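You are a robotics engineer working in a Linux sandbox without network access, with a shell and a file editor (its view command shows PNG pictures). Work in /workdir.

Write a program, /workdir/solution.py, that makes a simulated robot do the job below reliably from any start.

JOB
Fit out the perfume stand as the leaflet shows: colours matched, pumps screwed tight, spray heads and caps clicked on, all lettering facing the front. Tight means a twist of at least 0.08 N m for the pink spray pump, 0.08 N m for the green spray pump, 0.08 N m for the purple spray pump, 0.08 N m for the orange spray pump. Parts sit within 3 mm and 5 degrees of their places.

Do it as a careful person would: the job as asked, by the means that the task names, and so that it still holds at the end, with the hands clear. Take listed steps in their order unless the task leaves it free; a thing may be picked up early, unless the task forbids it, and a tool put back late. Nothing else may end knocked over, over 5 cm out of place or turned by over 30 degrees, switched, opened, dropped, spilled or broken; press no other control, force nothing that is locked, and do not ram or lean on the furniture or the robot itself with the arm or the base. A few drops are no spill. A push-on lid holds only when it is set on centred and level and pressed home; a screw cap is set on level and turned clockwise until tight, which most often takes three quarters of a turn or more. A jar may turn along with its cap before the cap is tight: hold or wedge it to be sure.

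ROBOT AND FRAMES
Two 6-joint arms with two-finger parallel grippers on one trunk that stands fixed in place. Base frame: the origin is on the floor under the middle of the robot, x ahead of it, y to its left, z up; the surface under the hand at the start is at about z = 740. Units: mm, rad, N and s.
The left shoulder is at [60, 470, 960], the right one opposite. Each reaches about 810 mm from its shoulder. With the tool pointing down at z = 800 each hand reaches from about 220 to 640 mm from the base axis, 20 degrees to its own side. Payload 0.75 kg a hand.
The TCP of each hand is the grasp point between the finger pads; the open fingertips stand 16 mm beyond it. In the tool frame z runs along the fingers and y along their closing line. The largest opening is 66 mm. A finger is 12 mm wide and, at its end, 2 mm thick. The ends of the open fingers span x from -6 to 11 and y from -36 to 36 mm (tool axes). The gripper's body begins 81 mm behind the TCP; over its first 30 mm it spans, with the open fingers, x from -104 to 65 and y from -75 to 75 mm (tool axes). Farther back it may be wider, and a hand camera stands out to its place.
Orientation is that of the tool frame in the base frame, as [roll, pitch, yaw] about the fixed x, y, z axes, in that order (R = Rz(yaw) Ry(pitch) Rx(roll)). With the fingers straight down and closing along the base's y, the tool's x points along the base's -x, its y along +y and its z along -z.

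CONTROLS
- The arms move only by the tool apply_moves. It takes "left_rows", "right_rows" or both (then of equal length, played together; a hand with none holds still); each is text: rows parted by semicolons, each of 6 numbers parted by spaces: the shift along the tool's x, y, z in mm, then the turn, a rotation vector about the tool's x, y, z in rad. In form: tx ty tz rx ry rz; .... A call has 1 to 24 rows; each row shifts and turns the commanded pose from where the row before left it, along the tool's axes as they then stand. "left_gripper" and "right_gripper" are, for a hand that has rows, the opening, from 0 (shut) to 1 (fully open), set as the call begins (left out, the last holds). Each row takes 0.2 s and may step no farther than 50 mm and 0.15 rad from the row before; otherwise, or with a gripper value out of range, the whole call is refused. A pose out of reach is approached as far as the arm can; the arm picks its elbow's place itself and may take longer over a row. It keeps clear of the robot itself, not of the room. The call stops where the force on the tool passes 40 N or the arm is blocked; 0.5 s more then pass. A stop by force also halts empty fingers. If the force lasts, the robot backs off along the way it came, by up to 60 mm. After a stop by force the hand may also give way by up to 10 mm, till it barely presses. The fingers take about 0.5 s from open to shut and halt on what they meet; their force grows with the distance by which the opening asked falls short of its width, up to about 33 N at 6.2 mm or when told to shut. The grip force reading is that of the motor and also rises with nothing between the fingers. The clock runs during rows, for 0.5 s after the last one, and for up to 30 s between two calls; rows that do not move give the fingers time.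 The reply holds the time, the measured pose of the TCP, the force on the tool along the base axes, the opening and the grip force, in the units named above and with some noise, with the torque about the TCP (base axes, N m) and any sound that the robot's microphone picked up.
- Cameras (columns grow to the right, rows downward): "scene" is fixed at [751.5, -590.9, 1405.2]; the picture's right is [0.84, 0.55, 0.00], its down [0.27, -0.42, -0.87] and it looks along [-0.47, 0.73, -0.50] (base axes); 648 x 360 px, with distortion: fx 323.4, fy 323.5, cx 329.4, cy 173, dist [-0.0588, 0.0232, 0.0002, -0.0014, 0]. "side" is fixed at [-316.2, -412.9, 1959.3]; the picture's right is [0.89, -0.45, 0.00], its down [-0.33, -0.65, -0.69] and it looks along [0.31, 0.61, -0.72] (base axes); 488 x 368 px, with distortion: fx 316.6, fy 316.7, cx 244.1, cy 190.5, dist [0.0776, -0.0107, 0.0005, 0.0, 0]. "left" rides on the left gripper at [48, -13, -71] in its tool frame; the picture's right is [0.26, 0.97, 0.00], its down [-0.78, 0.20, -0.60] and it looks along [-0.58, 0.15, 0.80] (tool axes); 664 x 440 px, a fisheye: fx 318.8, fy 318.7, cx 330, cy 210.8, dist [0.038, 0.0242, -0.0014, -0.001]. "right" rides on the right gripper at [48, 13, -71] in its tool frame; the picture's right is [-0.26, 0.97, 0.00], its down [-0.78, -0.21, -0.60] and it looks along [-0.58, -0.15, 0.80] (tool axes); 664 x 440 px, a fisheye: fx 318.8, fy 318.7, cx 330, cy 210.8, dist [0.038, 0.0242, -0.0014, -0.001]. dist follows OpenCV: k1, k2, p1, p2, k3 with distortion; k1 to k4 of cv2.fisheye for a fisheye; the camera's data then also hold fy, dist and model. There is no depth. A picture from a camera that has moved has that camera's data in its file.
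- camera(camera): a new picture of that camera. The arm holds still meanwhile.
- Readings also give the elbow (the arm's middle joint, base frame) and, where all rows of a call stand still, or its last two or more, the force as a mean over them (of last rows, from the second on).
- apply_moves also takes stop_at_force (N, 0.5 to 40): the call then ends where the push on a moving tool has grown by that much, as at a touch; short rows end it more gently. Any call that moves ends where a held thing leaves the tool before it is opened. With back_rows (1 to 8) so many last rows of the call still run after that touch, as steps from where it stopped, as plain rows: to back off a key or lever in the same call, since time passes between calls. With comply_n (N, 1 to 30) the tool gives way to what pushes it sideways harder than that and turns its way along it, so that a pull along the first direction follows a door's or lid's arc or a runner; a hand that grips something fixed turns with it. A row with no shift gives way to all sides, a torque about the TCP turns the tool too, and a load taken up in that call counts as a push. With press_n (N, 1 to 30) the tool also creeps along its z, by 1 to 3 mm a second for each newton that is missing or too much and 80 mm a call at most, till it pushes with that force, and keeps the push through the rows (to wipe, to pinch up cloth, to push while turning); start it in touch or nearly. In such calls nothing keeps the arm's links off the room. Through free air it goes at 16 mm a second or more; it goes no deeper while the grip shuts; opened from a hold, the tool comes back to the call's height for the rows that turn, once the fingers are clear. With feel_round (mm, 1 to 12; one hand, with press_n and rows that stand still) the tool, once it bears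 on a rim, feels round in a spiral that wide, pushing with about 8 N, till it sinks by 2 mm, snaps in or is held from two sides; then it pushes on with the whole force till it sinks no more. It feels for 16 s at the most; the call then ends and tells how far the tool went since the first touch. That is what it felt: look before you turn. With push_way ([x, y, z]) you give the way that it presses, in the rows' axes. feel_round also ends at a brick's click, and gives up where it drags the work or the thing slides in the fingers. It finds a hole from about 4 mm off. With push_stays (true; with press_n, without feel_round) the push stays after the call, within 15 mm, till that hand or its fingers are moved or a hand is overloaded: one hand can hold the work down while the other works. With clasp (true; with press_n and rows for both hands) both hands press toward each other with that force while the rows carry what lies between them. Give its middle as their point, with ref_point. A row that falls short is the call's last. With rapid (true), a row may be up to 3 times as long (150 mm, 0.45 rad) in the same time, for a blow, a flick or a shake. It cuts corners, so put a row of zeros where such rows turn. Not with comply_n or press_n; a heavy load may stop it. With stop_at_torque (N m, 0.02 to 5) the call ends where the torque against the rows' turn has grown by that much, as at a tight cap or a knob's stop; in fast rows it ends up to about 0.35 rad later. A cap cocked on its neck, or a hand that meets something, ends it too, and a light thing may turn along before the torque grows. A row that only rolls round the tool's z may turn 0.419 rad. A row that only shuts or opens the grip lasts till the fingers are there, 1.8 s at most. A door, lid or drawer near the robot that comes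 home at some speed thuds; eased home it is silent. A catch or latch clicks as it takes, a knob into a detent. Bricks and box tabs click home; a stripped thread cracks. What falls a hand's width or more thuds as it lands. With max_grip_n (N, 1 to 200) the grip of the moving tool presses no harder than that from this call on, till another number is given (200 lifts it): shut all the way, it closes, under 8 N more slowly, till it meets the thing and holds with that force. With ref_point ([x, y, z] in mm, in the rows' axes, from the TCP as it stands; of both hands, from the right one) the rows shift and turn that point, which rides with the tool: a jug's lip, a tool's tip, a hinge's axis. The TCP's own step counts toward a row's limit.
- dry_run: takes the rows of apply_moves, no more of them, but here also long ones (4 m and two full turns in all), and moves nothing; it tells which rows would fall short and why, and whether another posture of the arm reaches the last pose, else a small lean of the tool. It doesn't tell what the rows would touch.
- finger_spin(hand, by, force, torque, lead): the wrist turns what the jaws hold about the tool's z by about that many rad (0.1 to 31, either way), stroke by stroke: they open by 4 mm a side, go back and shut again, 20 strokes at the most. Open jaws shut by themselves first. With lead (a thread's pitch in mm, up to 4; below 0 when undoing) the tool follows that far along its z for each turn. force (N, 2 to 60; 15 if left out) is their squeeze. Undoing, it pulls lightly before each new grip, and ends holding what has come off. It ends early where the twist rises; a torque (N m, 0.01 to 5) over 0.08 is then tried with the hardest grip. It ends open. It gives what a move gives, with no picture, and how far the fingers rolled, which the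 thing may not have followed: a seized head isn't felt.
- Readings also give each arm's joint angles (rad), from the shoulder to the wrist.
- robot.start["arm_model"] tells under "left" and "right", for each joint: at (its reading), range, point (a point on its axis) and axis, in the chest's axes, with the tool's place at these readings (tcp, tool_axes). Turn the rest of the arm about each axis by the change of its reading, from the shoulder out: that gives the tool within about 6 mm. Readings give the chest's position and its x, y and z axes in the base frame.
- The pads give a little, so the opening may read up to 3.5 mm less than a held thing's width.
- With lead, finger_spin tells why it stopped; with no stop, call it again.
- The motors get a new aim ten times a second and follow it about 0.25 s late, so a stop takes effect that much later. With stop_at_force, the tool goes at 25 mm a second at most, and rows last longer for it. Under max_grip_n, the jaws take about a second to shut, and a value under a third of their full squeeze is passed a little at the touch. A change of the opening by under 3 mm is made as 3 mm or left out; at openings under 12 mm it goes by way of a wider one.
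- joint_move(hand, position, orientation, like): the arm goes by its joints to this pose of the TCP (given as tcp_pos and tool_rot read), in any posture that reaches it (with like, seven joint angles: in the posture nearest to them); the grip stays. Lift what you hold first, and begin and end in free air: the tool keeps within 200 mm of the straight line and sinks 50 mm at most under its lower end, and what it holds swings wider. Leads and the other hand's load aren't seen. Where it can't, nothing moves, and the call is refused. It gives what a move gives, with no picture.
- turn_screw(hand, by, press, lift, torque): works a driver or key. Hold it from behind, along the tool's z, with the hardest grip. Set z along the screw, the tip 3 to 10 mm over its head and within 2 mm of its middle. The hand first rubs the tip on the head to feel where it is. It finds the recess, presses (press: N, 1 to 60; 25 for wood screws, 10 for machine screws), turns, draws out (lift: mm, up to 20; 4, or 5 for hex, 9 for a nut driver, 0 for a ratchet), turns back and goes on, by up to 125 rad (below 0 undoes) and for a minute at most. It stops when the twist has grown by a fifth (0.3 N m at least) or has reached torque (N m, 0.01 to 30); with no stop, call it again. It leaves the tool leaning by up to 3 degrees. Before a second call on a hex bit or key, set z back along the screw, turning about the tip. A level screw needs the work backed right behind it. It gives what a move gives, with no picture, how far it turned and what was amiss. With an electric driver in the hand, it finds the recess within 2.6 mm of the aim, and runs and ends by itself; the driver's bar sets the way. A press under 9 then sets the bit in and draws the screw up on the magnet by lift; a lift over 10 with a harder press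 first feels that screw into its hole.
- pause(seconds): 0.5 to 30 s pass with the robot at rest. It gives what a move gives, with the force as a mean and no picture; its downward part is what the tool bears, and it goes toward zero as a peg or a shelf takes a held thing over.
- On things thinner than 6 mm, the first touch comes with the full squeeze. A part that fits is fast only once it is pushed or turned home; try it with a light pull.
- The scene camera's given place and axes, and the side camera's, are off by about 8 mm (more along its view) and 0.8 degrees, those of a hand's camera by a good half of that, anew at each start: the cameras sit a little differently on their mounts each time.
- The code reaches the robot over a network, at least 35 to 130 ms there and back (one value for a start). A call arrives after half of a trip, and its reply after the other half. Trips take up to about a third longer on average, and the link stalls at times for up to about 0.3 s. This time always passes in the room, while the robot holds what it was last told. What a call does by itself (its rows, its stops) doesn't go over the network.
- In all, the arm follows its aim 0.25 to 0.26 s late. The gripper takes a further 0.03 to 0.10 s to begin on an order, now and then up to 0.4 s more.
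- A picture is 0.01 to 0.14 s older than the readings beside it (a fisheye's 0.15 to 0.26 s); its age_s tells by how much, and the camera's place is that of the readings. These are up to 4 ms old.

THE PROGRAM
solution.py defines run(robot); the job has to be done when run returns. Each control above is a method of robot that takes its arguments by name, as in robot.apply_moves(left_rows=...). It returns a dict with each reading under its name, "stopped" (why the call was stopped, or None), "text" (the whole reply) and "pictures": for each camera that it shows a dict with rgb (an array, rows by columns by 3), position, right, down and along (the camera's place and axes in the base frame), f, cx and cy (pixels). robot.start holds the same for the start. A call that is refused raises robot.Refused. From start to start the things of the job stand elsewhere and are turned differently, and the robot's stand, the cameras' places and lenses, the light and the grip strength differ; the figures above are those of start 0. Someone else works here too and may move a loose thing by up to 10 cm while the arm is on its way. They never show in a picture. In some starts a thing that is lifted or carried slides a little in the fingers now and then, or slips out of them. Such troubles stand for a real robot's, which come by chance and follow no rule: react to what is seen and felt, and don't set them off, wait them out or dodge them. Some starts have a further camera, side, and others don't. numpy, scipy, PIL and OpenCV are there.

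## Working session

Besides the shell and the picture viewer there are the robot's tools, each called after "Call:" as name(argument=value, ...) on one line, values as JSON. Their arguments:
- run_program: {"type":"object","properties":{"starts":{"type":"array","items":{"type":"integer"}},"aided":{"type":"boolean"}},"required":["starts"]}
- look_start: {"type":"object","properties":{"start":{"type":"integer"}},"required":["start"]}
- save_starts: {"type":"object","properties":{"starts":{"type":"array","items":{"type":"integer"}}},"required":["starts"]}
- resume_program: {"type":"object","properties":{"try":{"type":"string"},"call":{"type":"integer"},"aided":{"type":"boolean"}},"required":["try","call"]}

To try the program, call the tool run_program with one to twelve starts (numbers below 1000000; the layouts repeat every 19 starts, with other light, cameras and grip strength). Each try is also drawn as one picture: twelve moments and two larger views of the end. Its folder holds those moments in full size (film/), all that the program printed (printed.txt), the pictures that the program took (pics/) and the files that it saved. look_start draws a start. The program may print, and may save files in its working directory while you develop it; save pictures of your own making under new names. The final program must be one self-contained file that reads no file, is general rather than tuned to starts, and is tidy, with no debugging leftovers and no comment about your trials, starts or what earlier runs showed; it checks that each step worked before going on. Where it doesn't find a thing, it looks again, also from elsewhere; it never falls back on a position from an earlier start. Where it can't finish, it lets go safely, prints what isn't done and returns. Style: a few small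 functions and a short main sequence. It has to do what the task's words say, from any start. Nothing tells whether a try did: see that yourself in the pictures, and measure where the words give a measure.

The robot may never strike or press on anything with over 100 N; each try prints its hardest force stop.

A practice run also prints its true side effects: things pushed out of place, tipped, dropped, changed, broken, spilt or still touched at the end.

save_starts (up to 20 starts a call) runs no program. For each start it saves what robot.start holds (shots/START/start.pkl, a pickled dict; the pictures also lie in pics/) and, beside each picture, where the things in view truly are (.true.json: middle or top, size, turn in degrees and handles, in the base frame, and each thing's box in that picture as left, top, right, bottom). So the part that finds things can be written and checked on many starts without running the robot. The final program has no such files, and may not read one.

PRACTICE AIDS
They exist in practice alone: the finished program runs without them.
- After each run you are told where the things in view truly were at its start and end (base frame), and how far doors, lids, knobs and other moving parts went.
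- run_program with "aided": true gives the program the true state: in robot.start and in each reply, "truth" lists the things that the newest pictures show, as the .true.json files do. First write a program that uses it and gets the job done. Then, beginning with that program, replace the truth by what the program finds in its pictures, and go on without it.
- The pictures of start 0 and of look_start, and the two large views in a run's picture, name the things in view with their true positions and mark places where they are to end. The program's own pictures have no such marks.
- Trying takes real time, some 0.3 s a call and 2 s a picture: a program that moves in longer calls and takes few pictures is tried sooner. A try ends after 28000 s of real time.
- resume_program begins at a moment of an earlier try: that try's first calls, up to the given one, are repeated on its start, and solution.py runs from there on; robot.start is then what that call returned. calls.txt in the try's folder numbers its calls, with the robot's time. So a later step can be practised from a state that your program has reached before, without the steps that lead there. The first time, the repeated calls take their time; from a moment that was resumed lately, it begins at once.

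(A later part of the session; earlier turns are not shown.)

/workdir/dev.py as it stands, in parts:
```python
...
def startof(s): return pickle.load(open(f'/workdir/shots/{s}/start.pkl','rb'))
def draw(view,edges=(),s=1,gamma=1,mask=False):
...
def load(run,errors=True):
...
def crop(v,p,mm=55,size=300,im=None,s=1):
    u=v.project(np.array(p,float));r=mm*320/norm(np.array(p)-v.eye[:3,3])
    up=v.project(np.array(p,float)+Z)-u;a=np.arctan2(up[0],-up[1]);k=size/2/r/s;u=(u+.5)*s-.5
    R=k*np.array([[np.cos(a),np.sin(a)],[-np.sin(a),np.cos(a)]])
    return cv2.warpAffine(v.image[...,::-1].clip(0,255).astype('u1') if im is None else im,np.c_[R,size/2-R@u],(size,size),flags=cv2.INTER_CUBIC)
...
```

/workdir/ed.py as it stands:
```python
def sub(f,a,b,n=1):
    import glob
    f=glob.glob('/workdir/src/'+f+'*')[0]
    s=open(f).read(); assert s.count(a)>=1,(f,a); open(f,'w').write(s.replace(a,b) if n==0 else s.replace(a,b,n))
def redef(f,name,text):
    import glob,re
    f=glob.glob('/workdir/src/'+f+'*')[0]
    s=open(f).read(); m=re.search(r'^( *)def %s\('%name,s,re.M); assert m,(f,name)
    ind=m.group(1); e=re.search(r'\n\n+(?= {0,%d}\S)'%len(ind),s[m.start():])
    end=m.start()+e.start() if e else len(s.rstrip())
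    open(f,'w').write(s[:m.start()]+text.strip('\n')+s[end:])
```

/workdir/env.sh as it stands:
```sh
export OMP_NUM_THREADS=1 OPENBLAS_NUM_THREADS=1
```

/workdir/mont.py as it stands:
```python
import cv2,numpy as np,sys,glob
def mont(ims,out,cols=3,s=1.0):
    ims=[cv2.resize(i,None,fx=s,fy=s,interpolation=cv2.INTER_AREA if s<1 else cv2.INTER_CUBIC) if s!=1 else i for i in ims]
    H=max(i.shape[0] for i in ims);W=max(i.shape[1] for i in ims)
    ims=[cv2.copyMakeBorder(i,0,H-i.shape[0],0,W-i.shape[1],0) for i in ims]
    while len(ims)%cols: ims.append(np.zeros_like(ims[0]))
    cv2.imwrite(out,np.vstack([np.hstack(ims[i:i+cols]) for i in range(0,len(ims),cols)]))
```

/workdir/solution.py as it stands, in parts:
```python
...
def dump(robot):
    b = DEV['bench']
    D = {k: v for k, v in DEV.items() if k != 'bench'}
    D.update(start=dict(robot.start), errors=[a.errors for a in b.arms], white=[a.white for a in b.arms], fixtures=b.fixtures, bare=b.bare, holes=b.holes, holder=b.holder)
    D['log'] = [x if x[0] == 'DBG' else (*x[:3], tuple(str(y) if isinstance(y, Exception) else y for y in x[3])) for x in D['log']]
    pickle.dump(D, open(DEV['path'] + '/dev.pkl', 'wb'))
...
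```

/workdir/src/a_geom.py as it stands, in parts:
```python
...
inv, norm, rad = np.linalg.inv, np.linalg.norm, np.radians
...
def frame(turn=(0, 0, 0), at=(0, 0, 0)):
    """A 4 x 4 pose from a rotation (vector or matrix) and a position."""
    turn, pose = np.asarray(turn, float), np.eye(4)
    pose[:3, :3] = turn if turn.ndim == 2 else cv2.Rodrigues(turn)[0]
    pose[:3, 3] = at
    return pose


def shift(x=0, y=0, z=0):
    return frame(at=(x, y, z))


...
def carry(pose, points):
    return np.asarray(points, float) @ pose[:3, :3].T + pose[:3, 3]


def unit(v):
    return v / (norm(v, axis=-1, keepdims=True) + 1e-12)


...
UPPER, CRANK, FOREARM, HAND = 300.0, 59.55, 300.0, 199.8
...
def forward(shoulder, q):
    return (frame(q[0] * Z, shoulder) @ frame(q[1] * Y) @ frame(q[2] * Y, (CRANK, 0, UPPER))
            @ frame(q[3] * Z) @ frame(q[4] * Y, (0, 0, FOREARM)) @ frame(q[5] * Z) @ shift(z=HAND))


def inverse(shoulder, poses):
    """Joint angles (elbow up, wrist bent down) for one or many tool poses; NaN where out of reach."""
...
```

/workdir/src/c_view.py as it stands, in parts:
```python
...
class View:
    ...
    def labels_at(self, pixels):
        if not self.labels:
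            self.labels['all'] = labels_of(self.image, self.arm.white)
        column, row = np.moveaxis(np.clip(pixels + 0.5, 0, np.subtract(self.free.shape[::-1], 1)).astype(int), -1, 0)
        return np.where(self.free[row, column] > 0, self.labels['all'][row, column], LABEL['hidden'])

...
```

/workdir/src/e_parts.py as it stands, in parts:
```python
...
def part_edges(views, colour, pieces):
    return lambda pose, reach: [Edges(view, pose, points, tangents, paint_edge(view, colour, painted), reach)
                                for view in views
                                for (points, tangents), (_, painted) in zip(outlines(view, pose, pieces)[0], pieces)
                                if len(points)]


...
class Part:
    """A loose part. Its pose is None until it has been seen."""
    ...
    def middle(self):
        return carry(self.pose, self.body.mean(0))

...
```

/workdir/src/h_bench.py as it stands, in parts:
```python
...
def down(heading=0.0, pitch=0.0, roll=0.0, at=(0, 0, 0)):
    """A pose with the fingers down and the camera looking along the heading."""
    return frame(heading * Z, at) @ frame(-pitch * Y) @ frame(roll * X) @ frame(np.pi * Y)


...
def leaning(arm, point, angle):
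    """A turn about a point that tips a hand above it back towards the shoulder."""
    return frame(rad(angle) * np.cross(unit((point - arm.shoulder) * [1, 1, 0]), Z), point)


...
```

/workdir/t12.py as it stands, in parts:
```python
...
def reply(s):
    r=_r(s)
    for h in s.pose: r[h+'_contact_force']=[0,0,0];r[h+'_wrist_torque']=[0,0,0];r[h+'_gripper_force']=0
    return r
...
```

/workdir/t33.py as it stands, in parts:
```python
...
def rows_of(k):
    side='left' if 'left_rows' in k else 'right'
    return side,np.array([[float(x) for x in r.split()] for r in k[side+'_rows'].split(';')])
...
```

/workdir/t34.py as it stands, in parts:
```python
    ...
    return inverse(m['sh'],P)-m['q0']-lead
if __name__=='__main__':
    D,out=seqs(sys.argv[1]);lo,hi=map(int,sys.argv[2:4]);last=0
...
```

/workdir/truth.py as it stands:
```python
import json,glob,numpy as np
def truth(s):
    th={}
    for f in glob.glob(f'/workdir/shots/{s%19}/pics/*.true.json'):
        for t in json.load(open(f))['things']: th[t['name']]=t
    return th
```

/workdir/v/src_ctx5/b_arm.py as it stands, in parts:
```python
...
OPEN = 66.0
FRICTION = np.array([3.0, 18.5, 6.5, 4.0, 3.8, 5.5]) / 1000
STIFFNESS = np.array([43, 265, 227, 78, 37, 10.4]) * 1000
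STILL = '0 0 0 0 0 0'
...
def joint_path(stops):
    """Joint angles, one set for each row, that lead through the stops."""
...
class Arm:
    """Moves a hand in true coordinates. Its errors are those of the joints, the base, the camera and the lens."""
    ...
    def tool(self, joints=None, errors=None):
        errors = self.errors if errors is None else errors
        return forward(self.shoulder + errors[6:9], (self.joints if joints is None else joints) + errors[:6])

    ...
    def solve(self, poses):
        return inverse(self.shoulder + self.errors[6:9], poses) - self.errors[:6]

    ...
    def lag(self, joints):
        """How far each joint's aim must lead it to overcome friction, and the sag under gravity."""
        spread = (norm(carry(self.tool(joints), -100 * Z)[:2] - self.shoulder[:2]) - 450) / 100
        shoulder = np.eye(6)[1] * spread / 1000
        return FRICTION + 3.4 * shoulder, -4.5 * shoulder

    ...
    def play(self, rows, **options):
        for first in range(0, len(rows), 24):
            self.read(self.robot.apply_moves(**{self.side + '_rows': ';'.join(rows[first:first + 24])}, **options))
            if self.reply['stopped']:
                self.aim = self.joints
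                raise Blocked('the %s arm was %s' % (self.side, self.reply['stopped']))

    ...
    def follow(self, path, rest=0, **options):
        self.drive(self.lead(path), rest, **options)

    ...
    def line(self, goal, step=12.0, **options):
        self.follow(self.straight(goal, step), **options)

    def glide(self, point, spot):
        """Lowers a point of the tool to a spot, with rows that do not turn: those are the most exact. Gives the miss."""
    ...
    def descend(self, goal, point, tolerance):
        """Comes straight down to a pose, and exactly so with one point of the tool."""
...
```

```bash
cd /workdir && . ./env.sh && cat > mc.py <<'E'
from dev import *
st=startof(0);st['text']=''
class W:
    def __init__(s,seed):
        s.start=st;s.rng=np.random.default_rng(seed);s.a=Arm(s,'left');s.k=s.rng.normal(1,.12,6)
    def set(s,q):
        s.q=q.copy();s.cmd=forward(s.a.shoulder,q+s.rng.normal(0,.003,6));s.rn=np.zeros(3);s.n=0
    def apply_moves(s,**k):
        rows=np.array([r.split() for r in k['left_rows'].split(';')],float);s.n+=1
        rot=abs(rows[:,3:]).sum()>1e-3
        if rot: s.rn=s.rng.normal(0,.0027,3)
        tn=s.rng.normal(0,.33,3)
        for v in rows:
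            s.cmd=s.cmd@frame(v[3:],v[:3]);aim=inverse(s.a.shoulder,s.cmd@frame(s.rn,tn))
            if np.isnan(aim).any(): continue
            aim=np.round(aim/.00153)*.00153
            band,sag=s.a.lag(s.q);band=(band+(np.array([2.2,18.5,6.8,4.3,3.7,3])/1000-FRICTION))*s.k*(1+s.rng.normal(0,.05,6))
            s.q=np.clip(s.q,aim-sag-band,aim-sag+band)
        if rot: s.q=np.clip(s.q+s.rng.normal(0,1,6)*[.0005,.002,.003,.001,.001,.001],aim-sag-band,aim-sag+band)
        P=forward(s.a.shoulder,s.q)
        r=dict(st);r.update(stopped=None,left_tcp_pos=P[:3,3],left_tool_rot=Rotation.from_matrix(P[:3,:3]).as_euler('xyz'));return r
def trial(method,reach,z,lean,seed):
    w=W(seed);arm=Arm(w,'left');b=-.7;p=np.r_[arm.shoulder[:2]+reach*np.array([np.cos(b),np.sin(b)]),z]
    goal=leaning(arm,p,lean)@down(b+w.rng.uniform(-1,1)*1.5)
    q=arm.solve(shift(*w.rng.normal(0,15,2),50)@goal)
    if np.isnan(q).any(): q=arm.solve(shift(-20,20,40)@goal)
    w.set(q);arm.joints=arm.aim=q
    arm.follow([arm.solve(shift(z=32)@goal)]);w.n=0
    point=carry(inv(goal),goal[:3,3]-30*Z)
    try: method(arm,goal,point)
    except Trouble: return np.r_[9,9,9,w.n]
    m=carry(arm.tool(),point)-carry(goal,point);out=np.array([np.cos(b),np.sin(b),0])
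    return np.r_[m@out,m@np.cross(Z,out),m[2],w.n]
def report(name,method,n=120):
    s=name.ljust(22)
    for reach,z,lean in ((590,815,0),(560,815,0),(500,815,0),(420,815,0),(590,815,20),(620,830,50)):
        r=np.array([trial(method,reach,z,lean,i) for i in range(n)])
        s+=' | %.2f %.2f %.1f %3d%% %3d%%'%(*np.percentile(abs(r[:,:2]),68,axis=0),np.percentile(abs(r[:,2]+4),68),100*(abs(r[:,:2]).max(1)<.65).mean(),100*(norm(r[:,:2],axis=1)<1.4).mean())
    print(s,'calls %.1f'%r[:,3].mean(),flush=True)
def old(arm,goal,point):
    arm.descend(goal,point,.45);arm.glide(point,np.r_[carry(arm.tool(),point)[:2],carry(goal,point)[2]-4])
def slanted(a,b,heights,auto=True):
    def f(arm,goal,point):
        outward=unit((goal[:3,3]-arm.shoulder)*[1,1,0]);sg=1 if not auto or carry(goal,-HAND*Z)[2]>arm.shoulder[2] else -1
        d=Z+sg*a*outward+b*np.cross(Z,outward)
        arm.line(shift(*heights[0]*d)@goal)
        for h in heights[1:]: arm.glide(point,carry(goal,point)+(h*d if h>0 else h*Z))
    return f
if __name__=='__main__':
    report('old',old)
    for a,b,h in ((0,0,(18,9,1,-4)),(.1,.2,(18,9,1,-4)),(.2,.2,(18,9,1,-4)),(.1,.2,(22,13,4,-4)),(.2,.2,(22,13,4,-4)),(-.3,.2,(22,13,4,-4)),(.1,0,(22,13,4,-4))):
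        report(str((a,b,h)).replace(' ',''),slanted(a,b,h))
E
timeout 550 python mc.py
```

```text
old                    | 1.64 1.72 2.3  20%  40% | 0.86 1.24 1.0  22%  58% | 0.81 1.23 0.8  27%  60% | 0.79 0.90 0.7  30%  74% | 0.97 1.41 1.1  18%  51% | 9.00 9.00 13.0   0%   0% calls 0.0
(0,0,(18,9,1,-4))      | 1.06 1.09 1.9  20%  61% | 0.70 1.03 1.1  29%  67% | 0.69 0.97 0.9  37%  69% | 0.61 0.99 0.7  36%  76% | 0.76 1.27 1.2  26%  60% | 9.00 9.00 13.0   0%   0% calls 0.0
(0.1,0.2,(18,9,1,-4))  | 1.18 0.94 2.2  24%  60% | 0.81 0.78 1.4  31%  77% | 0.70 0.66 0.9  42%  83% | 0.60 0.61 0.8  50%  91% | 0.56 1.05 1.2  35%  79% | 9.00 9.00 13.0   0%   0% calls 0.0
(0.2,0.2,(18,9,1,-4))  | 1.06 0.89 2.3  26%  64% | 0.87 0.86 1.1  28%  75% | 0.54 0.73 1.1  48%  85% | 0.54 0.61 0.8  52%  89% | 0.60 1.04 1.1  30%  75% | 9.00 9.00 13.0   0%   0% calls 0.0
(0.1,0.2,(22,13,4,-4)) | 1.18 0.62 2.1  30%  63% | 0.77 0.57 1.1  39%  88% | 0.55 0.56 0.9  49%  88% | 0.60 0.51 0.7  58%  92% | 0.59 0.76 1.0  47%  83% | 9.00 9.00 13.0   0%   0% calls 0.0
(0.2,0.2,(22,13,4,-4)) | 1.07 0.62 2.2  30%  69% | 0.86 0.60 1.3  37%  75% | 0.58 0.53 0.9  55%  88% | 0.58 0.49 0.8  55%  92% | 0.64 0.72 0.9  40%  84% | 9.00 9.00 13.0   0%   0% calls 0.0
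(-0.3,0.2,(22,13,4,-4)) | 1.48 0.49 3.1  28%  60% | 0.87 0.57 1.3  42%  75% | 0.80 0.43 0.9  43%  83% | 0.80 0.48 0.6  50%  88% | 0.76 0.75 1.1  40%  83% | 9.00 9.00 13.0   0%   0% calls 0.0
(0.1,0,(22,13,4,-4))   | 1.24 1.11 2.3  20%  50% | 0.67 1.00 1.3  30%  63% | 0.61 1.04 0.9  38%  73% | 0.71 0.78 0.7  36%  81% | 0.58 1.33 1.0  30%  65% | 9.00 9.00 13.0   0%   0% calls 0.0
```

```bash
cd /workdir && . ./env.sh && python - <<'E'
from ed import *
sub('b_','FRICTION = np.array([3.0, 18.5, 6.5, 4.0, 3.8, 5.5]) / 1000','FRICTION = np.array([2.1, 18.5, 6.6, 4.0, 3.6, 3.0]) / 1000')
E
sed -i 's/(620,830,50)/(600,830,35)/' mc.py && timeout 550 python mc.py
```

```text
old                    | 1.81 0.67 2.5  30%  54% | 1.07 0.37 1.1  36%  81% | 0.82 0.33 0.9  50%  85% | 0.83 0.29 0.8  47%  87% | 0.84 0.50 1.3  50%  75% | 0.91 0.39 1.2  45%  82% calls 6.4
(0,0,(18,9,1,-4))      | 0.98 0.42 1.9  40%  79% | 0.74 0.46 1.1  53%  90% | 0.75 0.41 1.0  50%  90% | 0.65 0.37 0.8  58%  90% | 0.80 0.49 1.1  44%  89% | 0.65 0.59 1.1  50%  86% calls 4.0
(0.1,0.2,(18,9,1,-4))  | 1.19 0.52 2.3  34%  70% | 0.73 0.49 1.1  50%  90% | 0.63 0.53 0.8  54%  89% | 0.50 0.47 0.8  65%  91% | 0.61 0.50 1.2  59%  93% | 0.65 0.59 1.1  46%  88% calls 4.0
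(0.2,0.2,(18,9,1,-4))  | 1.09 0.55 2.2  36%  75% | 0.87 0.41 1.0  48%  90% | 0.59 0.42 0.9  60%  95% | 0.53 0.41 0.8  65%  95% | 0.61 0.51 1.1  55%  90% | 0.65 0.53 1.1  50%  91% calls 4.0
(0.1,0.2,(22,13,4,-4)) | 1.14 0.54 2.3  32%  75% | 0.70 0.56 1.2  51%  89% | 0.66 0.51 0.9  50%  90% | 0.66 0.49 0.7  53%  94% | 0.56 0.55 1.0  58%  90% | 0.61 0.54 1.2  57%  95% calls 4.0
(0.2,0.2,(22,13,4,-4)) | 1.14 0.50 2.2  36%  75% | 0.96 0.63 1.4  32%  81% | 0.51 0.52 0.9  62%  97% | 0.58 0.50 0.7  57%  98% | 0.57 0.55 0.9  56%  93% | 0.61 0.54 1.1  55%  91% calls 4.0
(-0.3,0.2,(22,13,4,-4)) | 1.43 0.41 3.2  28%  60% | 0.83 0.43 1.2  47%  86% | 0.80 0.43 0.9  47%  86% | 0.83 0.48 0.6  46%  90% | 0.80 0.57 1.3  45%  86% | 0.72 0.55 1.2  47%  89% calls 4.0
(0.1,0,(22,13,4,-4))   | 1.07 0.37 2.2  42%  77% | 0.64 0.51 1.2  55%  89% | 0.52 0.43 0.9  65%  95% | 0.60 0.41 0.7  64%  95% | 0.58 0.42 1.0  61%  90% | 0.59 0.48 1.1  55%  94% calls 4.0
```

```bash
cd /workdir && . ./env.sh && cat > exp/press.py <<'E'


def run(robot):
    import pickle
    arm = Arm(robot, 'left'); log = []
    def rec(tag):
        log.append((tag, arm.joints.copy(), arm.reply['time'], arm.reply['text'], arm.aim.copy()))
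    rng = np.random.default_rng(0)
    try:
        for reach in (560, 480):
            b = -0.5; p = np.r_[arm.shoulder[:2] + reach * np.array([np.cos(b), np.sin(b)]), 920]
            out = np.array([np.cos(b), np.sin(b), 0])
            goal = down(b, at=p)
            for mode in ('press', 'plain', 'press', 'force', 'press', 'press2', 'press', 'plain'):
                arm.follow(joint_path([arm.joints, arm.solve(shift(z=30) @ goal)])); rec('up')
                arm.line(shift(*18 * Z + 2 * out) @ goal); rec('lead')
                arm.glide(np.zeros(3), p + 9 * Z + out); rec('g')
                arm.glide(np.zeros(3), p); rec('g')
                before = arm.joints
                if mode == 'press':
                    for _ in range(2):
                        arm.play([STILL], press_n=2); rec(mode)
                elif mode == 'press2':
                    arm.play([STILL] * 3, press_n=1); rec(mode)
                else:
                    for _ in range(3):
                        arm.play(['0 0 6 0 0 0'], **({'stop_at_force': 30} if mode == 'force' else {})); rec(mode)
                band, sag = arm.lag(arm.joints)
                arm.aim = arm.joints + sag + band * np.sign(arm.joints - before)
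    finally:
        pickle.dump((log, arm.shoulder), open('log.pkl', 'wb'))
E
cat src/a_geom.py src/b_arm.py > solution.py; cat >> solution.py <<'E'
def note(*a): pass
def down(heading=0.0, pitch=0.0, roll=0.0, at=(0, 0, 0)):
    return frame(heading * Z, at) @ frame(-pitch * Y) @ frame(roll * X) @ frame(np.pi * Y)
E
cat exp/press.py >> solution.py; python -m py_compile solution.py
```

```text
(no output)
```

Call:
run_program(starts=[0], aided=true)

```text
start 0: the program ran to its end; ended at 95 s after 100 calls; force stops 0; side effects: none; picture: runs/019_start0/film.png
truly, at the start (base frame, mm): tester stand middle [395.0, 93.0, 755.0], turned 110.0 degrees; pink perfume bottle middle [543.0, 400.0, 775.0], turned -121.0 degrees; green perfume bottle middle [356.0, 369.0, 783.0], turned -77.0 degrees; purple perfume bottle middle [480.0, 330.0, 783.0], turned 9.0 degrees; orange perfume bottle middle [368.0, 310.0, 783.0], turned -134.0 degrees; name plate middle [315.0, 358.0, 760.0], turned -91.0 degrees; pink spray pump middle [490.0, -138.0, 791.0], turned -90.0 degrees; pink spray head middle [350.0, -228.0, 755.0], turned -90.0 degrees; pink perfume cap middle [415.0, -183.0, 767.0], turned -90.0 degrees; green spray pump middle [490.0, -228.0, 791.0], turned -90.0 degrees; green spray head middle [350.0, -93.0, 755.0], turned -90.0 degrees; green perfume cap middle [415.0, -138.0, 767.0], turned -90.0 degrees; purple spray pump middle [490.0, -93.0, 791.0], turned -90.0 degrees; purple spray head middle [350.0, -182.0, 755.0], turned -90.0 degrees; purple perfume cap middle [415.0, -228.0, 767.0], turned -90.0 degrees; orange spray pump middle [490.0, -183.0, 791.0], turned -90.0 degrees
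truly, at the end (base frame, mm): tester stand middle [395.0, 93.0, 755.0], turned 110.0 degrees; pink perfume bottle middle [543.0, 400.0, 775.0], turned -121.0 degrees; green perfume bottle middle [356.0, 369.0, 783.0], turned -77.0 degrees; purple perfume bottle middle [480.0, 330.0, 783.0], turned 9.0 degrees; orange perfume bottle middle [368.0, 310.0, 783.0], turned -134.0 degrees; name plate middle [315.0, 358.0, 760.0], turned -91.0 degrees; pink spray pump middle [490.0, -138.0, 791.0], turned -90.0 degrees; pink spray head middle [350.0, -228.0, 755.0], turned -90.0 degrees; pink perfume cap middle [415.0, -183.0, 767.0], turned -90.0 degrees; green spray pump middle [490.0, -228.0, 791.0], turned -90.0 degrees; green spray head middle [350.0, -93.0, 755.0], turned -90.0 degrees; green perfume cap middle [415.0, -138.0, 767.0], turned -90.0 degrees; purple spray pump middle [490.0, -93.0, 791.0], turned -90.0 degrees; purple spray head middle [350.0, -182.0, 755.0], turned -90.0 degrees; purple perfume cap middle [415.0, -228.0, 767.0], turned -90.0 degrees; orange spray pump middle [490.0, -183.0, 791.0], turned -90.0 degrees
```

```bash
cd /workdir && . ./env.sh && cat > t41.py <<'E'
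from dev import *
log,sh=pickle.load(open('runs/019_start0/log.pkl','rb'))
out=np.array([np.cos(-.5),np.sin(-.5),0]);tan=np.cross(Z,out)
for a,b in zip(log,log[1:]):
    if b[0] in('up',): print()
    if b[0] in('up','lead'): continue
    d=forward(sh,b[1])[:3,3]-forward(sh,a[1])[:3,3]
    print(b[0].ljust(7),'dt %.1f'%(b[2]-a[2]),'rad %.2f tan %.2f z %.2f'%(d@out,d@tan,d[2]),np.round((b[1]-a[1])*1000,1),' '.join(l for l in b[3].split('\n') if l and not l.startswith(('time','left','right','chest')))[:150])
E
timeout 100 python t41.py
```

```text
g       dt 1.2 rad -0.60 tan 0.47 z -10.60 [  0.8  -6.6  47.8   0.  -40.2   0.9] 
g       dt 1.0 rad -1.21 tan -0.09 z -7.90 [ -0.2  -8.5  42.2   0.  -33.7  -0.1] 
press   dt 0.7 rad 0.10 tan -0.18 z -1.00 [-0.3 -0.6  4.5 -0.  -4.9 -0.3] 
press   dt 0.8 rad 0.14 tan -0.04 z -0.00 [-0.1 -1.6  3.  -0.  -3.4 -0.1] 

g       dt 0.8 rad -1.96 tan -0.16 z -8.40 [ -0.6  -0.8  29.6   1.  -16.8  -0.6] 
g       dt 1.0 rad -0.75 tan -0.30 z -10.20 [ -0.2   2.1  30.2  -1.  -25.3  -0.2] 
plain   dt 0.7 rad -0.76 tan -0.07 z -7.90 [ -0.1   0.   26.3  -0.  -22.4  -0.1] 
plain   dt 0.8 rad 0.76 tan 0.07 z -2.60 [  0.1  -1.3  11.    0.  -14.7   1.1] 
plain   dt 0.8 rad -0.05 tan 0.09 z -5.60 [ -0.3   0.6  17.5   1.2 -18.1   0.7] 

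g       dt 1.1 rad -1.53 tan 1.33 z -13.60 [  2.4 -17.8  78.8  -0.  -63.    4.3] 
g       dt 1.0 rad -1.15 tan -0.40 z -6.70 [ -0.7  -4.9  31.5   0.  -24.6  -0.7] 
press   dt 0.8 rad 0.06 tan -0.31 z -1.20 [-0.6  0.4  3.2 -0.  -3.6 -0.6] 
press   dt 0.8 rad 0.10 tan -0.18 z 0.20 [-0.3 -1.9  2.8 -0.  -2.9 -0.3] 

g       dt 0.8 rad -0.93 tan -0.17 z -8.80 [ -0.3  -0.9  31.1   0.  -23.2   1.7] 
g       dt 1.0 rad -0.89 tan -0.03 z -9.70 [ -0.1   3.8  25.3  -0.  -20.1  -0.1] 
force   dt 0.8 rad -0.90 tan 0.19 z -8.10 [  0.3  -2.4  31.6   0.  -26.2   0.3] 
force   dt 0.9 rad -0.27 tan 0.08 z -6.30 [  0.2   1.5  18.2  -0.1 -17.7  -1.9] 
force   dt 0.8 rad 0.98 tan 0.08 z -3.80 [  0.1   0.7  11.3   0.  -17.    0.1] 

g       dt 1.1 rad 0.62 tan 0.11 z -8.50 [  0.2  -1.4  31.    0.  -31.6   0.2] 
g       dt 1.0 rad -1.70 tan -0.02 z -10.40 [ -0.   -9.3  52.   -0.  -40.7  -0.1] 
press   dt 0.8 rad -0.41 tan 0.12 z -1.70 [  0.2  -4.8  14.6   0.  -11.8   0.2] 
press   dt 0.8 rad -0.05 tan 0.09 z 0.20 [ 0.2 -0.3 -0.1 -0.   0.4  0.2] 

g       dt 1.0 rad -0.81 tan 0.02 z -8.60 [  0.    3.1  23.    0.  -17.    2.1] 
g       dt 0.9 rad -2.54 tan -1.61 z -12.30 [ -3.3   1.7  38.    1.1 -23.7  -3.2] 
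press2  dt 1.2 rad -0.44 tan -0.24 z -2.30 [ -0.4  -3.   13.3  -0.  -10.3  -0.4] 

g       dt 1.0 rad -0.22 tan 1.02 z -13.20 [  1.9   0.4  43.3  -0.2 -38.7   1.9] 
g       dt 1.0 rad -1.90 tan 0.56 z -8.50 [  1.  -10.6  48.2   0.  -35.6   1. ] 
press   dt 0.8 rad 0.14 tan -0.04 z -0.00 [-0.1 -1.7  3.1 -0.  -3.4 -0.1] 
press   dt 0.8 rad -0.30 tan -0.28 z -1.50 [-0.5  0.7  3.7 -0.  -2.4 -0.5] 

g       dt 0.7 rad -2.48 tan -0.67 z -8.50 [ -1.2   1.9  25.    0.  -10.9   0.8] 
g       dt 1.0 rad -0.13 tan -0.18 z -4.60 [ -0.3  -1.9  18.9  -0.  -17.   -0.3] 
plain   dt 0.8 rad -0.32 tan 0.17 z -6.90 [ -0.1   1.3  20.6   1.  -18.9  -0. ] 
plain   dt 0.8 rad 0.13 tan 0.18 z -5.80 [  0.7  -0.1  19.6  -1.2 -20.4   0.7] 
plain   dt 0.8 rad -0.98 tan -0.08 z -8.50 [ -0.1  -0.6  29.6  -0.  -25.9  -0.1] 

g       dt 1.2 rad 1.33 tan 0.27 z -11.30 [  0.6  12.4  18.2   0.  -32.6   0.6] 
g       dt 1.0 rad -1.84 tan 0.02 z -7.20 [  0.    0.1  24.6  -0.  -24.7  -1.9] 
press   dt 0.7 rad -0.08 tan -0.27 z -1.30 [-0.6  0.9  2.9 -0.  -3.9 -0.6] 
press   dt 0.8 rad -0.19 tan 0.35 z -0.50 [ 0.7  1.2 -0.2 -0.   1.1  0.7] 

g       dt 1.2 rad 0.04 tan 0.14 z -11.60 [  0.7  11.   21.6  -1.  -30.6   1. ] 
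g       dt 1.0 rad 0.04 tan 0.14 z -6.90 [  0.3   4.9  15.6  -0.  -22.5   0.3] 
plain   dt 0.7 rad -1.02 tan -0.22 z -5.50 [ -0.4   1.8  16.1  -0.  -17.9  -0.4] 
plain   dt 0.8 rad -0.30 tan -0.28 z -5.60 [ -0.6   4.6  11.8  -0.  -16.4  -0.6] 
plain   dt 0.8 rad 0.72 tan -0.06 z -6.40 [ -0.1  10.5   4.7  -0.  -13.2  -0.1] 

g       dt 1.1 rad 0.56 tan 0.65 z -8.30 [  1.4   2.3  24.7  -0.1 -35.9   3.4] 
g       dt 1.2 rad -3.50 tan 0.14 z -11.00 [  0.3   0.6  36.9   0.  -33.5  -1.7] 
press   dt 0.8 rad 0.22 tan 0.01 z -0.20 [ 0.  -0.4  1.4 -0.  -3.   0. ] 
press   dt 0.8 rad -0.57 tan -0.20 z -1.70 [-0.4 -0.3  6.4  0.  -6.1 -0.4] 

g       dt 1.2 rad -1.08 tan -0.93 z -11.20 [ -2.8   0.2  37.9   2.  -45.2  -3.2] 
g       dt 1.2 rad -1.44 tan 0.13 z -9.40 [  0.3   0.9  31.    0.  -35.9   0.2] 
force   dt 0.8 rad -0.40 tan -0.10 z -4.40 [ -0.2  -1.1  17.1   0.  -22.   -0.2] 
force   dt 0.9 rad 0.70 tan 0.38 z -4.90 [  0.8   6.1   7.   -0.  -15.1   0.8] 
force   dt 0.8 rad -0.50 tan 0.29 z -6.40 [  0.6   6.5  11.5   0.  -16.    0.6] 

g       dt 1.0 rad 0.77 tan -1.40 z -8.00 [ -2.9   9.2  12.1  -0.  -21.4  -2.9] 
g       dt 1.0 rad -2.08 tan 0.68 z -8.20 [  1.4   0.1  28.1   0.  -28.2  -0.6] 
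press   dt 0.8 rad 0.26 tan 0.37 z -0.90 [ 0.8  0.3  2.5  0.  -4.9  0.7] 
press   dt 0.8 rad -0.14 tan 0.04 z -0.30 [-0.7  1.2 -0.9  2.1  1.8 -1.3] 

g       dt 1.0 rad -1.54 tan -0.73 z -9.00 [ -2.3   1.1  28.9   2.1 -31.   -3. ] 
g       dt 1.0 rad -1.68 tan -0.46 z -7.60 [ -1.    1.   24.6   0.  -25.5  -1.2] 
press2  dt 1.2 rad 0.00 tan 0.00 z -1.70 [  0.   -1.1   7.8   0.  -10.6  -0.1] 

g       dt 1.0 rad -0.59 tan 0.25 z -5.10 [ -0.3  -0.7  18.5   2.1 -21.9  -0.8] 
g       dt 1.3 rad -1.24 tan -1.70 z -7.50 [ -3.5  -1.   27.4   0.  -31.5  -3.7] 
press   dt 0.8 rad 0.23 tan -0.22 z -0.70 [-0.4  1.5  0.   0.  -1.5 -0.5] 
press   dt 0.8 rad -0.40 tan -0.10 z -0.60 [-0.2 -0.8  3.4  0.  -2.6 -0.2] 

g       dt 1.0 rad -1.03 tan 0.01 z -9.70 [ -0.5   4.2  26.2   1.2 -30.4  -0.8] 
g       dt 1.0 rad -1.84 tan 0.02 z -8.40 [  0.    1.2  26.9   0.  -28.1   2. ] 
plain   dt 0.8 rad -0.14 tan 0.04 z -5.90 [  0.1   5.3  11.7   0.  -17.    0.1] 
plain   dt 0.8 rad 0.30 tan 0.28 z -5.50 [  0.6   6.6   8.1   0.  -14.7   0.6] 
plain   dt 0.8 rad -0.21 tan -0.46 z -5.20 [ -0.9   4.9  10.    0.  -14.9  -1. ] 
```

```bash
cd /workdir && for s in 47 48 49; do echo == $s; grep -v -E ' (glide|lead|hold|stand|grip|push) ' runs/018_start$s/trace.txt | grep -v -E 'identify .* (pump|head|cap|plate)' | cut -c1-200; done
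```

```text
== 47
c59 t101 v28 identify pink bottle ([634.38 311.3  739.56] [-0.  0.  1.]) [ 0.    0.   -3.07 -8.76]
c59 t101 v28 identify green bottle ([416.85 350.22 747.25] [-0.  0.  1.]) [ 0.36  0.    0.   -2.89]
c59 t101 v28 identify purple bottle ([570.98 248.41 755.95] [ 0.77 -0.64 -0.  ]) [ 0.    0.   -9.22 -6.34]
c59 t101 v28 identify orange bottle ([423.6  284.09 748.19] [-0. -0.  1.]) [ 0.65 -8.67 -0.44  0.  ]
c59 t101 v28 SURVEYED 45 cpu 44.99
c62 t139 v29 inspect pink bottle True [ 0.   -3.07 -8.76 -1.  ]
c62 t139 v29 plan 1.90
c62 t139 v29 TRANSFER pink bottle left lean [10.04 10.  ] True [494.71 143.39 750.  ]
c67 t148 v31 locate pink bottle [ 0.22 -0.46  0.48] [-0.02 -0.08  1.49] [0.7]
c92 t177 v35 stack pink bottle [ 0.34 -0.29  3.96] 0.63 0.63 188
c94 t181 v36 inspect green bottle True [ 1.15  0.    0.   -2.89]
c94 t181 v36 plan 0.90
c94 t181 v36 TRANSFER green bottle left lean [0.07 0.  ] True [486.83  86.95 749.33]
c98 t187 v38 locate green bottle [-0.06  0.2   0.25] [-0.02  0.01  0.31] [0.76]
c126 t219 v42 stack green bottle [0.23 0.31 1.45] 0.72 0.72 184
c126 t219 v42 inspect purple bottle False [ 0.    0.   -9.22 -6.34]
c128 t223 v43 inspect purple bottle True [  0.     0.   -10.22  -6.34]
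c128 t223 v43 plan 21.40
c128 t223 v43 TRANSFER purple bottle left lean [13.27 10.  ] False [375.2   59.55 755.9 ]
c131 t235 v44 locate purple bottle [ 0.2  -0.02  0.63] [-7.33  5.39 -0.49] [0.62]
c152 t263 v45 inspect purple bottle False [  0.     0.   -11.22  -6.34]
c154 t266 v46 inspect purple bottle True [  0.    -0.46 -12.22  -6.34]
c154 t266 v46 plan 10.80
c154 t266 v46 TRANSFER purple bottle right lean [40.46 50.  ] False [305. -40. 740.]
c160 t282 v48 locate purple bottle [-0.43  0.91 -0.35] [ 0.74 -0.2   1.72] [0.44]
c180 t311 v50 inspect purple bottle True [  0.    -0.46 -14.22  -6.34]
c182 t315 v51 inspect purple bottle True [  0.    -1.46 -14.22  -6.34]
c182 t315 v51 plan 2.20
c182 t315 v51 TRANSFER purple bottle left lean [10.11 10.  ] True [479.49  30.27 750.38]
c187 t327 v53 locate purple bottle [0.26 1.68 2.73] [ 0.01  0.13 -0.25] [0.24]
c187 t327 v53 TROUBLE the purple bottle is not where it was 
c202 t358 v58 identify purple bottle ([305.34 -39.38 738.86] [-0. -0.  1.]) [ 0.  0. -1. -1.]
c205 t366 v59 inspect purple bottle True [ 0. -1. -1. -1.]
c205 t366 v59 plan 2.60
c205 t366 v59 TRANSFER purple bottle left lean [ 9.93 10.  ] True [479.49  30.27 750.38]
c210 t379 v61 locate purple bottle [-0.13  1.29  2.77] [-0.    0.03 -0.49] [0.26]
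c210 t379 v61 TROUBLE the purple bottle is not where it was 
c225 t410 v66 identify purple bottle ([305.26 -39.32 739.  ] [-0. -0.  1.]) [ 0.    0.   -0.02 -0.89]
c228 t417 v67 inspect orange bottle True [ 1.65 -8.67 -0.44  0.  ]
c228 t417 v67 plan 4.50
c228 t417 v67 TRANSFER orange bottle left lean [29.96 30.  ] True [471.64 -26.19 750.38]
c229 t422 v67 TIME UP
c229 t422 v67 END cpu 55.10 (purple bottle orange bottle pink pump green pump purple pump orange pump pink head green head purple head orange head pink cap green cap purple cap orange cap gold plate)
== 48
c59 t103 v28 identify pink bottle ([404.26 328.25 747.69] [ 0. -0.  1.]) [ 0.   -0.01 -8.69 -3.55]
c59 t103 v28 identify green bottle ([287.35 364.61 757.24] [ 0.23  0.97 -0.03]) [ 0.02  0.    0.   -3.37]
c59 t103 v28 identify purple bottle ([413.42 246.21 755.21] [1.   0.01 0.01]) [10.06 -3.16  0.    0.  ]
c59 t103 v28 identify orange bottle ([245.73 298.88 747.45] [0. 0. 1.]) [ 0.39  0.    0.   -7.5 ]
c95 t189 v45 SURVEYED 31 cpu 50.32
c99 t206 v46 inspect pink bottle True [ 1.   -0.01 -8.69 -3.55]
c99 t206 v46 plan 0.40
c99 t206 v46 TRANSFER pink bottle left lean [0.04 0.  ] True [390.69  99.41 750.  ]
c103 t212 v48 locate pink bottle [ 0.98  0.09 -0.63] [-0.05  0.01 -0.28] [0.71]
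c129 t242 v52 stack pink bottle [-0.52 -0.51  4.18] 0.68 0.68 175
c132 t251 v53 inspect green bottle True [ 0.    0.   -4.37 -0.98]
c132 t251 v53 inspect green bottle False [ 0.    0.   -4.37 -0.98]
c135 t258 v54 inspect green bottle True [ 0.   -1.   -5.37 -0.98]
c135 t258 v54 plan 10.00
c135 t258 v54 TRANSFER green bottle left lean [32.09 60.  ] False [470. 320. 740.]
c139 t265 v56 locate green bottle [ 1.02  0.93 -3.13] [ 1.8   5.46 -0.02] [0.35]
c159 t292 v57 plan 0.40
c159 t292 v57 TRANSFER green bottle left lean [0.45 0.  ] True [347.16  62.9  749.32]
c164 t300 v59 locate green bottle [-0.67  2.91 -0.18] [-0.03  0.01 -0.54] [0.52]
c204 t345 v66 stack green bottle [0.74 0.93 2.22] 0.85 0.85 172
c204 t345 v66 plan 15.40
c204 t345 v66 TRANSFER purple bottle left lean [4.2 0. ] False [355.9 410.  755.9]
c209 t355 v68 locate purple bottle [ 0.58 -0.84 -1.65] [-4.1  -0.64 -0.23] [0.51]
c227 t377 v69 plan 8.90
c227 t377 v69 TRANSFER purple bottle left lean [30.08 60.  ] False [515. 225. 740.]
c231 t383 v71 locate purple bottle [-1.97 -0.41 -0.39] [-1.42 -0.33  0.3 ] [0.29]
c231 t383 v71 TROUBLE the purple bottle is not where it was 
c245 t408 v76 identify purple bottle ([353.86 411.74 753.25] [ 1.   -0.    0.02]) [ 4.2  -0.03  0.    0.  ]
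c245 t408 v76 plan 9.60
c245 t408 v76 TRANSFER purple bottle left lean [28.92 60.  ] False [470. 320. 740.]
c249 t416 v78 locate purple bottle [-0.63 -0.09  0.19] [-0.42  0.9   0.42] [0.32]
c252 t420 v78 TIME UP
c252 t420 v78 END cpu 59.87 (purple bottle orange bottle pink pump green pump purple pump orange pump pink head green head purple head orange head pink cap green cap purple cap orange cap gold plate)
== 49
c59 t102 v28 identify pink bottle ([639.73 399.36 741.92] [-0. -0.  1.]) [ 0.    0.   -0.92 -8.  ]
c59 t102 v28 identify green bottle ([372.28 423.51 748.96] [ 0. -0.  1.]) [ 0.    0.   -0.84 -2.78]
c59 t102 v28 identify purple bottle ([474.22 291.3  756.29] [ 0.48 -0.88  0.  ]) [12.62  0.08  0.    0.  ]
c59 t102 v28 identify orange bottle ([382.17 305.51 748.73] [ 0. -0.  1.]) [ 0.68 -4.99 -4.82  0.  ]
c59 t102 v28 SURVEYED 41 cpu 42.11
c63 t146 v29 inspect pink bottle True [ 0.    0.   -0.92 -8.74]
c66 t156 v30 inspect pink bottle True [ 0.   -1.   -0.92 -8.74]
c66 t156 v30 plan 3.10
c66 t156 v30 TRANSFER pink bottle left lean [20.03 20.  ] True [462.73  12.29 750.  ]
c70 t162 v32 locate pink bottle [ 1.3   0.43 -1.76] [-0.01 -0.04 -1.99] [0.58]
c95 t190 v36 stack pink bottle [-0.71 -0.35  1.06] 0.41 0.41 182
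c98 t198 v37 inspect green bottle True [ 0.   -0.84 -2.78 -1.  ]
c98 t198 v37 plan 0.40
c98 t198 v37 TRANSFER green bottle left lean [0.1 0. ] True [450.22  68.15 749.83]
c103 t206 v39 locate green bottle [ 0.38  0.87 -1.36] [ 0.03  0.   -0.44] [0.69]
c129 t236 v43 stack green bottle [ 0.25 -0.06  2.54] 0.74 0.74 184
c129 t236 v43 plan 16.30
c129 t236 v43 TRANSFER purple bottle left lean [1.81 0.  ] False [400.9 490.  755.9]
c133 t243 v45 locate purple bottle [ 0.85  0.06 -2.67] [-3.3   2.6  -1.46] [0.44]
c151 t264 v46 plan 8.80
c151 t264 v46 TRANSFER purple bottle left lean [28.74 60.  ] False [240.  90. 740.]
c155 t270 v48 locate purple bottle [-0.45 -0.09 -0.28] [0.63 0.02 0.6 ] [0.24]
c155 t270 v48 TROUBLE the purple bottle is not where it was 
c169 t296 v53 identify purple bottle None [14.62  0.08  0.    0.  ]
c194 t334 v65 identify purple bottle ([400.26 490.82 755.29] [ 1.   -0.01  0.02]) [ 7.23 -1.23  0.    0.  ]
c194 t334 v65 plan 10.50
c194 t334 v65 TRANSFER purple bottle left lean [29.47 60.  ] False [535. 395. 740.]
c199 t348 v67 locate purple bottle [-0.79 -0.23 -1.07] [-3.63 -0.4   0.19] [0.27]
c199 t348 v67 TROUBLE the purple bottle is not where it was 
c213 t374 v72 identify purple bottle ([400.27 490.42 755.36] [ 1.   -0.    0.02]) [4.89 0.   0.   0.  ]
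c215 t378 v73 inspect orange bottle True [ 1.68 -4.99 -4.82  0.  ]
c215 t378 v73 plan 0.40
c215 t378 v73 TRANSFER orange bottle left lean [0.09 0.  ] True [424.46 179.17 749.9 ]
c219 t385 v75 locate orange bottle [-0.3   0.43 -0.36] [-0.03  0.01 -1.44] [0.6]
c254 t421 v81 TIME UP
c254 t421 v81 END cpu 57.50 (purple bottle orange bottle pink pump green pump purple pump orange pump pink head green head purple head orange head pink cap green cap purple cap orange cap gold plate)
```

```bash
cd /workdir && . ./env.sh && cat > show.py <<'E'
# show.py run part mm view... : crops round a part with its believed outline and the labels
from dev import *
PAL=np.array([(180,100,255),(0,200,0),(200,0,130),(0,128,255),(0,215,255),(140,180,210),(110,110,110),(255,255,255),(0,0,0)],'u1')
def loadw(run):
    D,arms,views=load(run)
    for a,w in zip(arms.values(),D['white']): a.white=w
    return D,arms,views
def tiles(D,views,name,mm,ids,size=300,pose=None):
    col,kind=name.split();p=Part(kind,col);ims=[];lab=[]
    for i in ids:
        v=views[i];d=D['views'][i]
        P=pose if pose is not None else (v.arm.tool(v.joints)@d['hold'] if d['held']==name else d['poses'][name][0])
        if P is None: P=next(x['poses'][name][0] for x in D['views'][i::-1]+D['views'][i:] if x['poses'][name][0] is not None)
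        p.pose=P
        im=draw(v,part_edges([v],col,p.pieces)(P,2),2)
        ims.append(crop(v,p.middle(),mm,size,im,2));cv2.putText(ims[-1],str(i),(3,14),0,.5,(0,0,255),1)
        v.labels_at(np.zeros(2));L=PAL[np.where(v.free>0,v.labels['all'],8)]
        lab.append(crop(v,p.middle(),mm,size,L))
    return np.vstack([np.hstack(ims),np.hstack(lab)])
if __name__=='__main__':
    rows=[]
    for spec in sys.argv[1:]:
        run,name,mm,ids=spec.split(':');D,arms,views=loadw(run);rows.append(tiles(D,views,name.replace('_',' '),float(mm),list(map(int,ids.split(',')))))
    W=max(r.shape[1] for r in rows)
    cv2.imwrite('v/show.png',np.vstack([np.pad(r,((0,0),(0,W-r.shape[1]),(0,0))) for r in rows]))
E
timeout 200 python show.py 018_start47:purple_bottle:60:51,52,59,60,47 018_start49:purple_bottle:60:43,44,46,47,66
```

```text
(no output)
```

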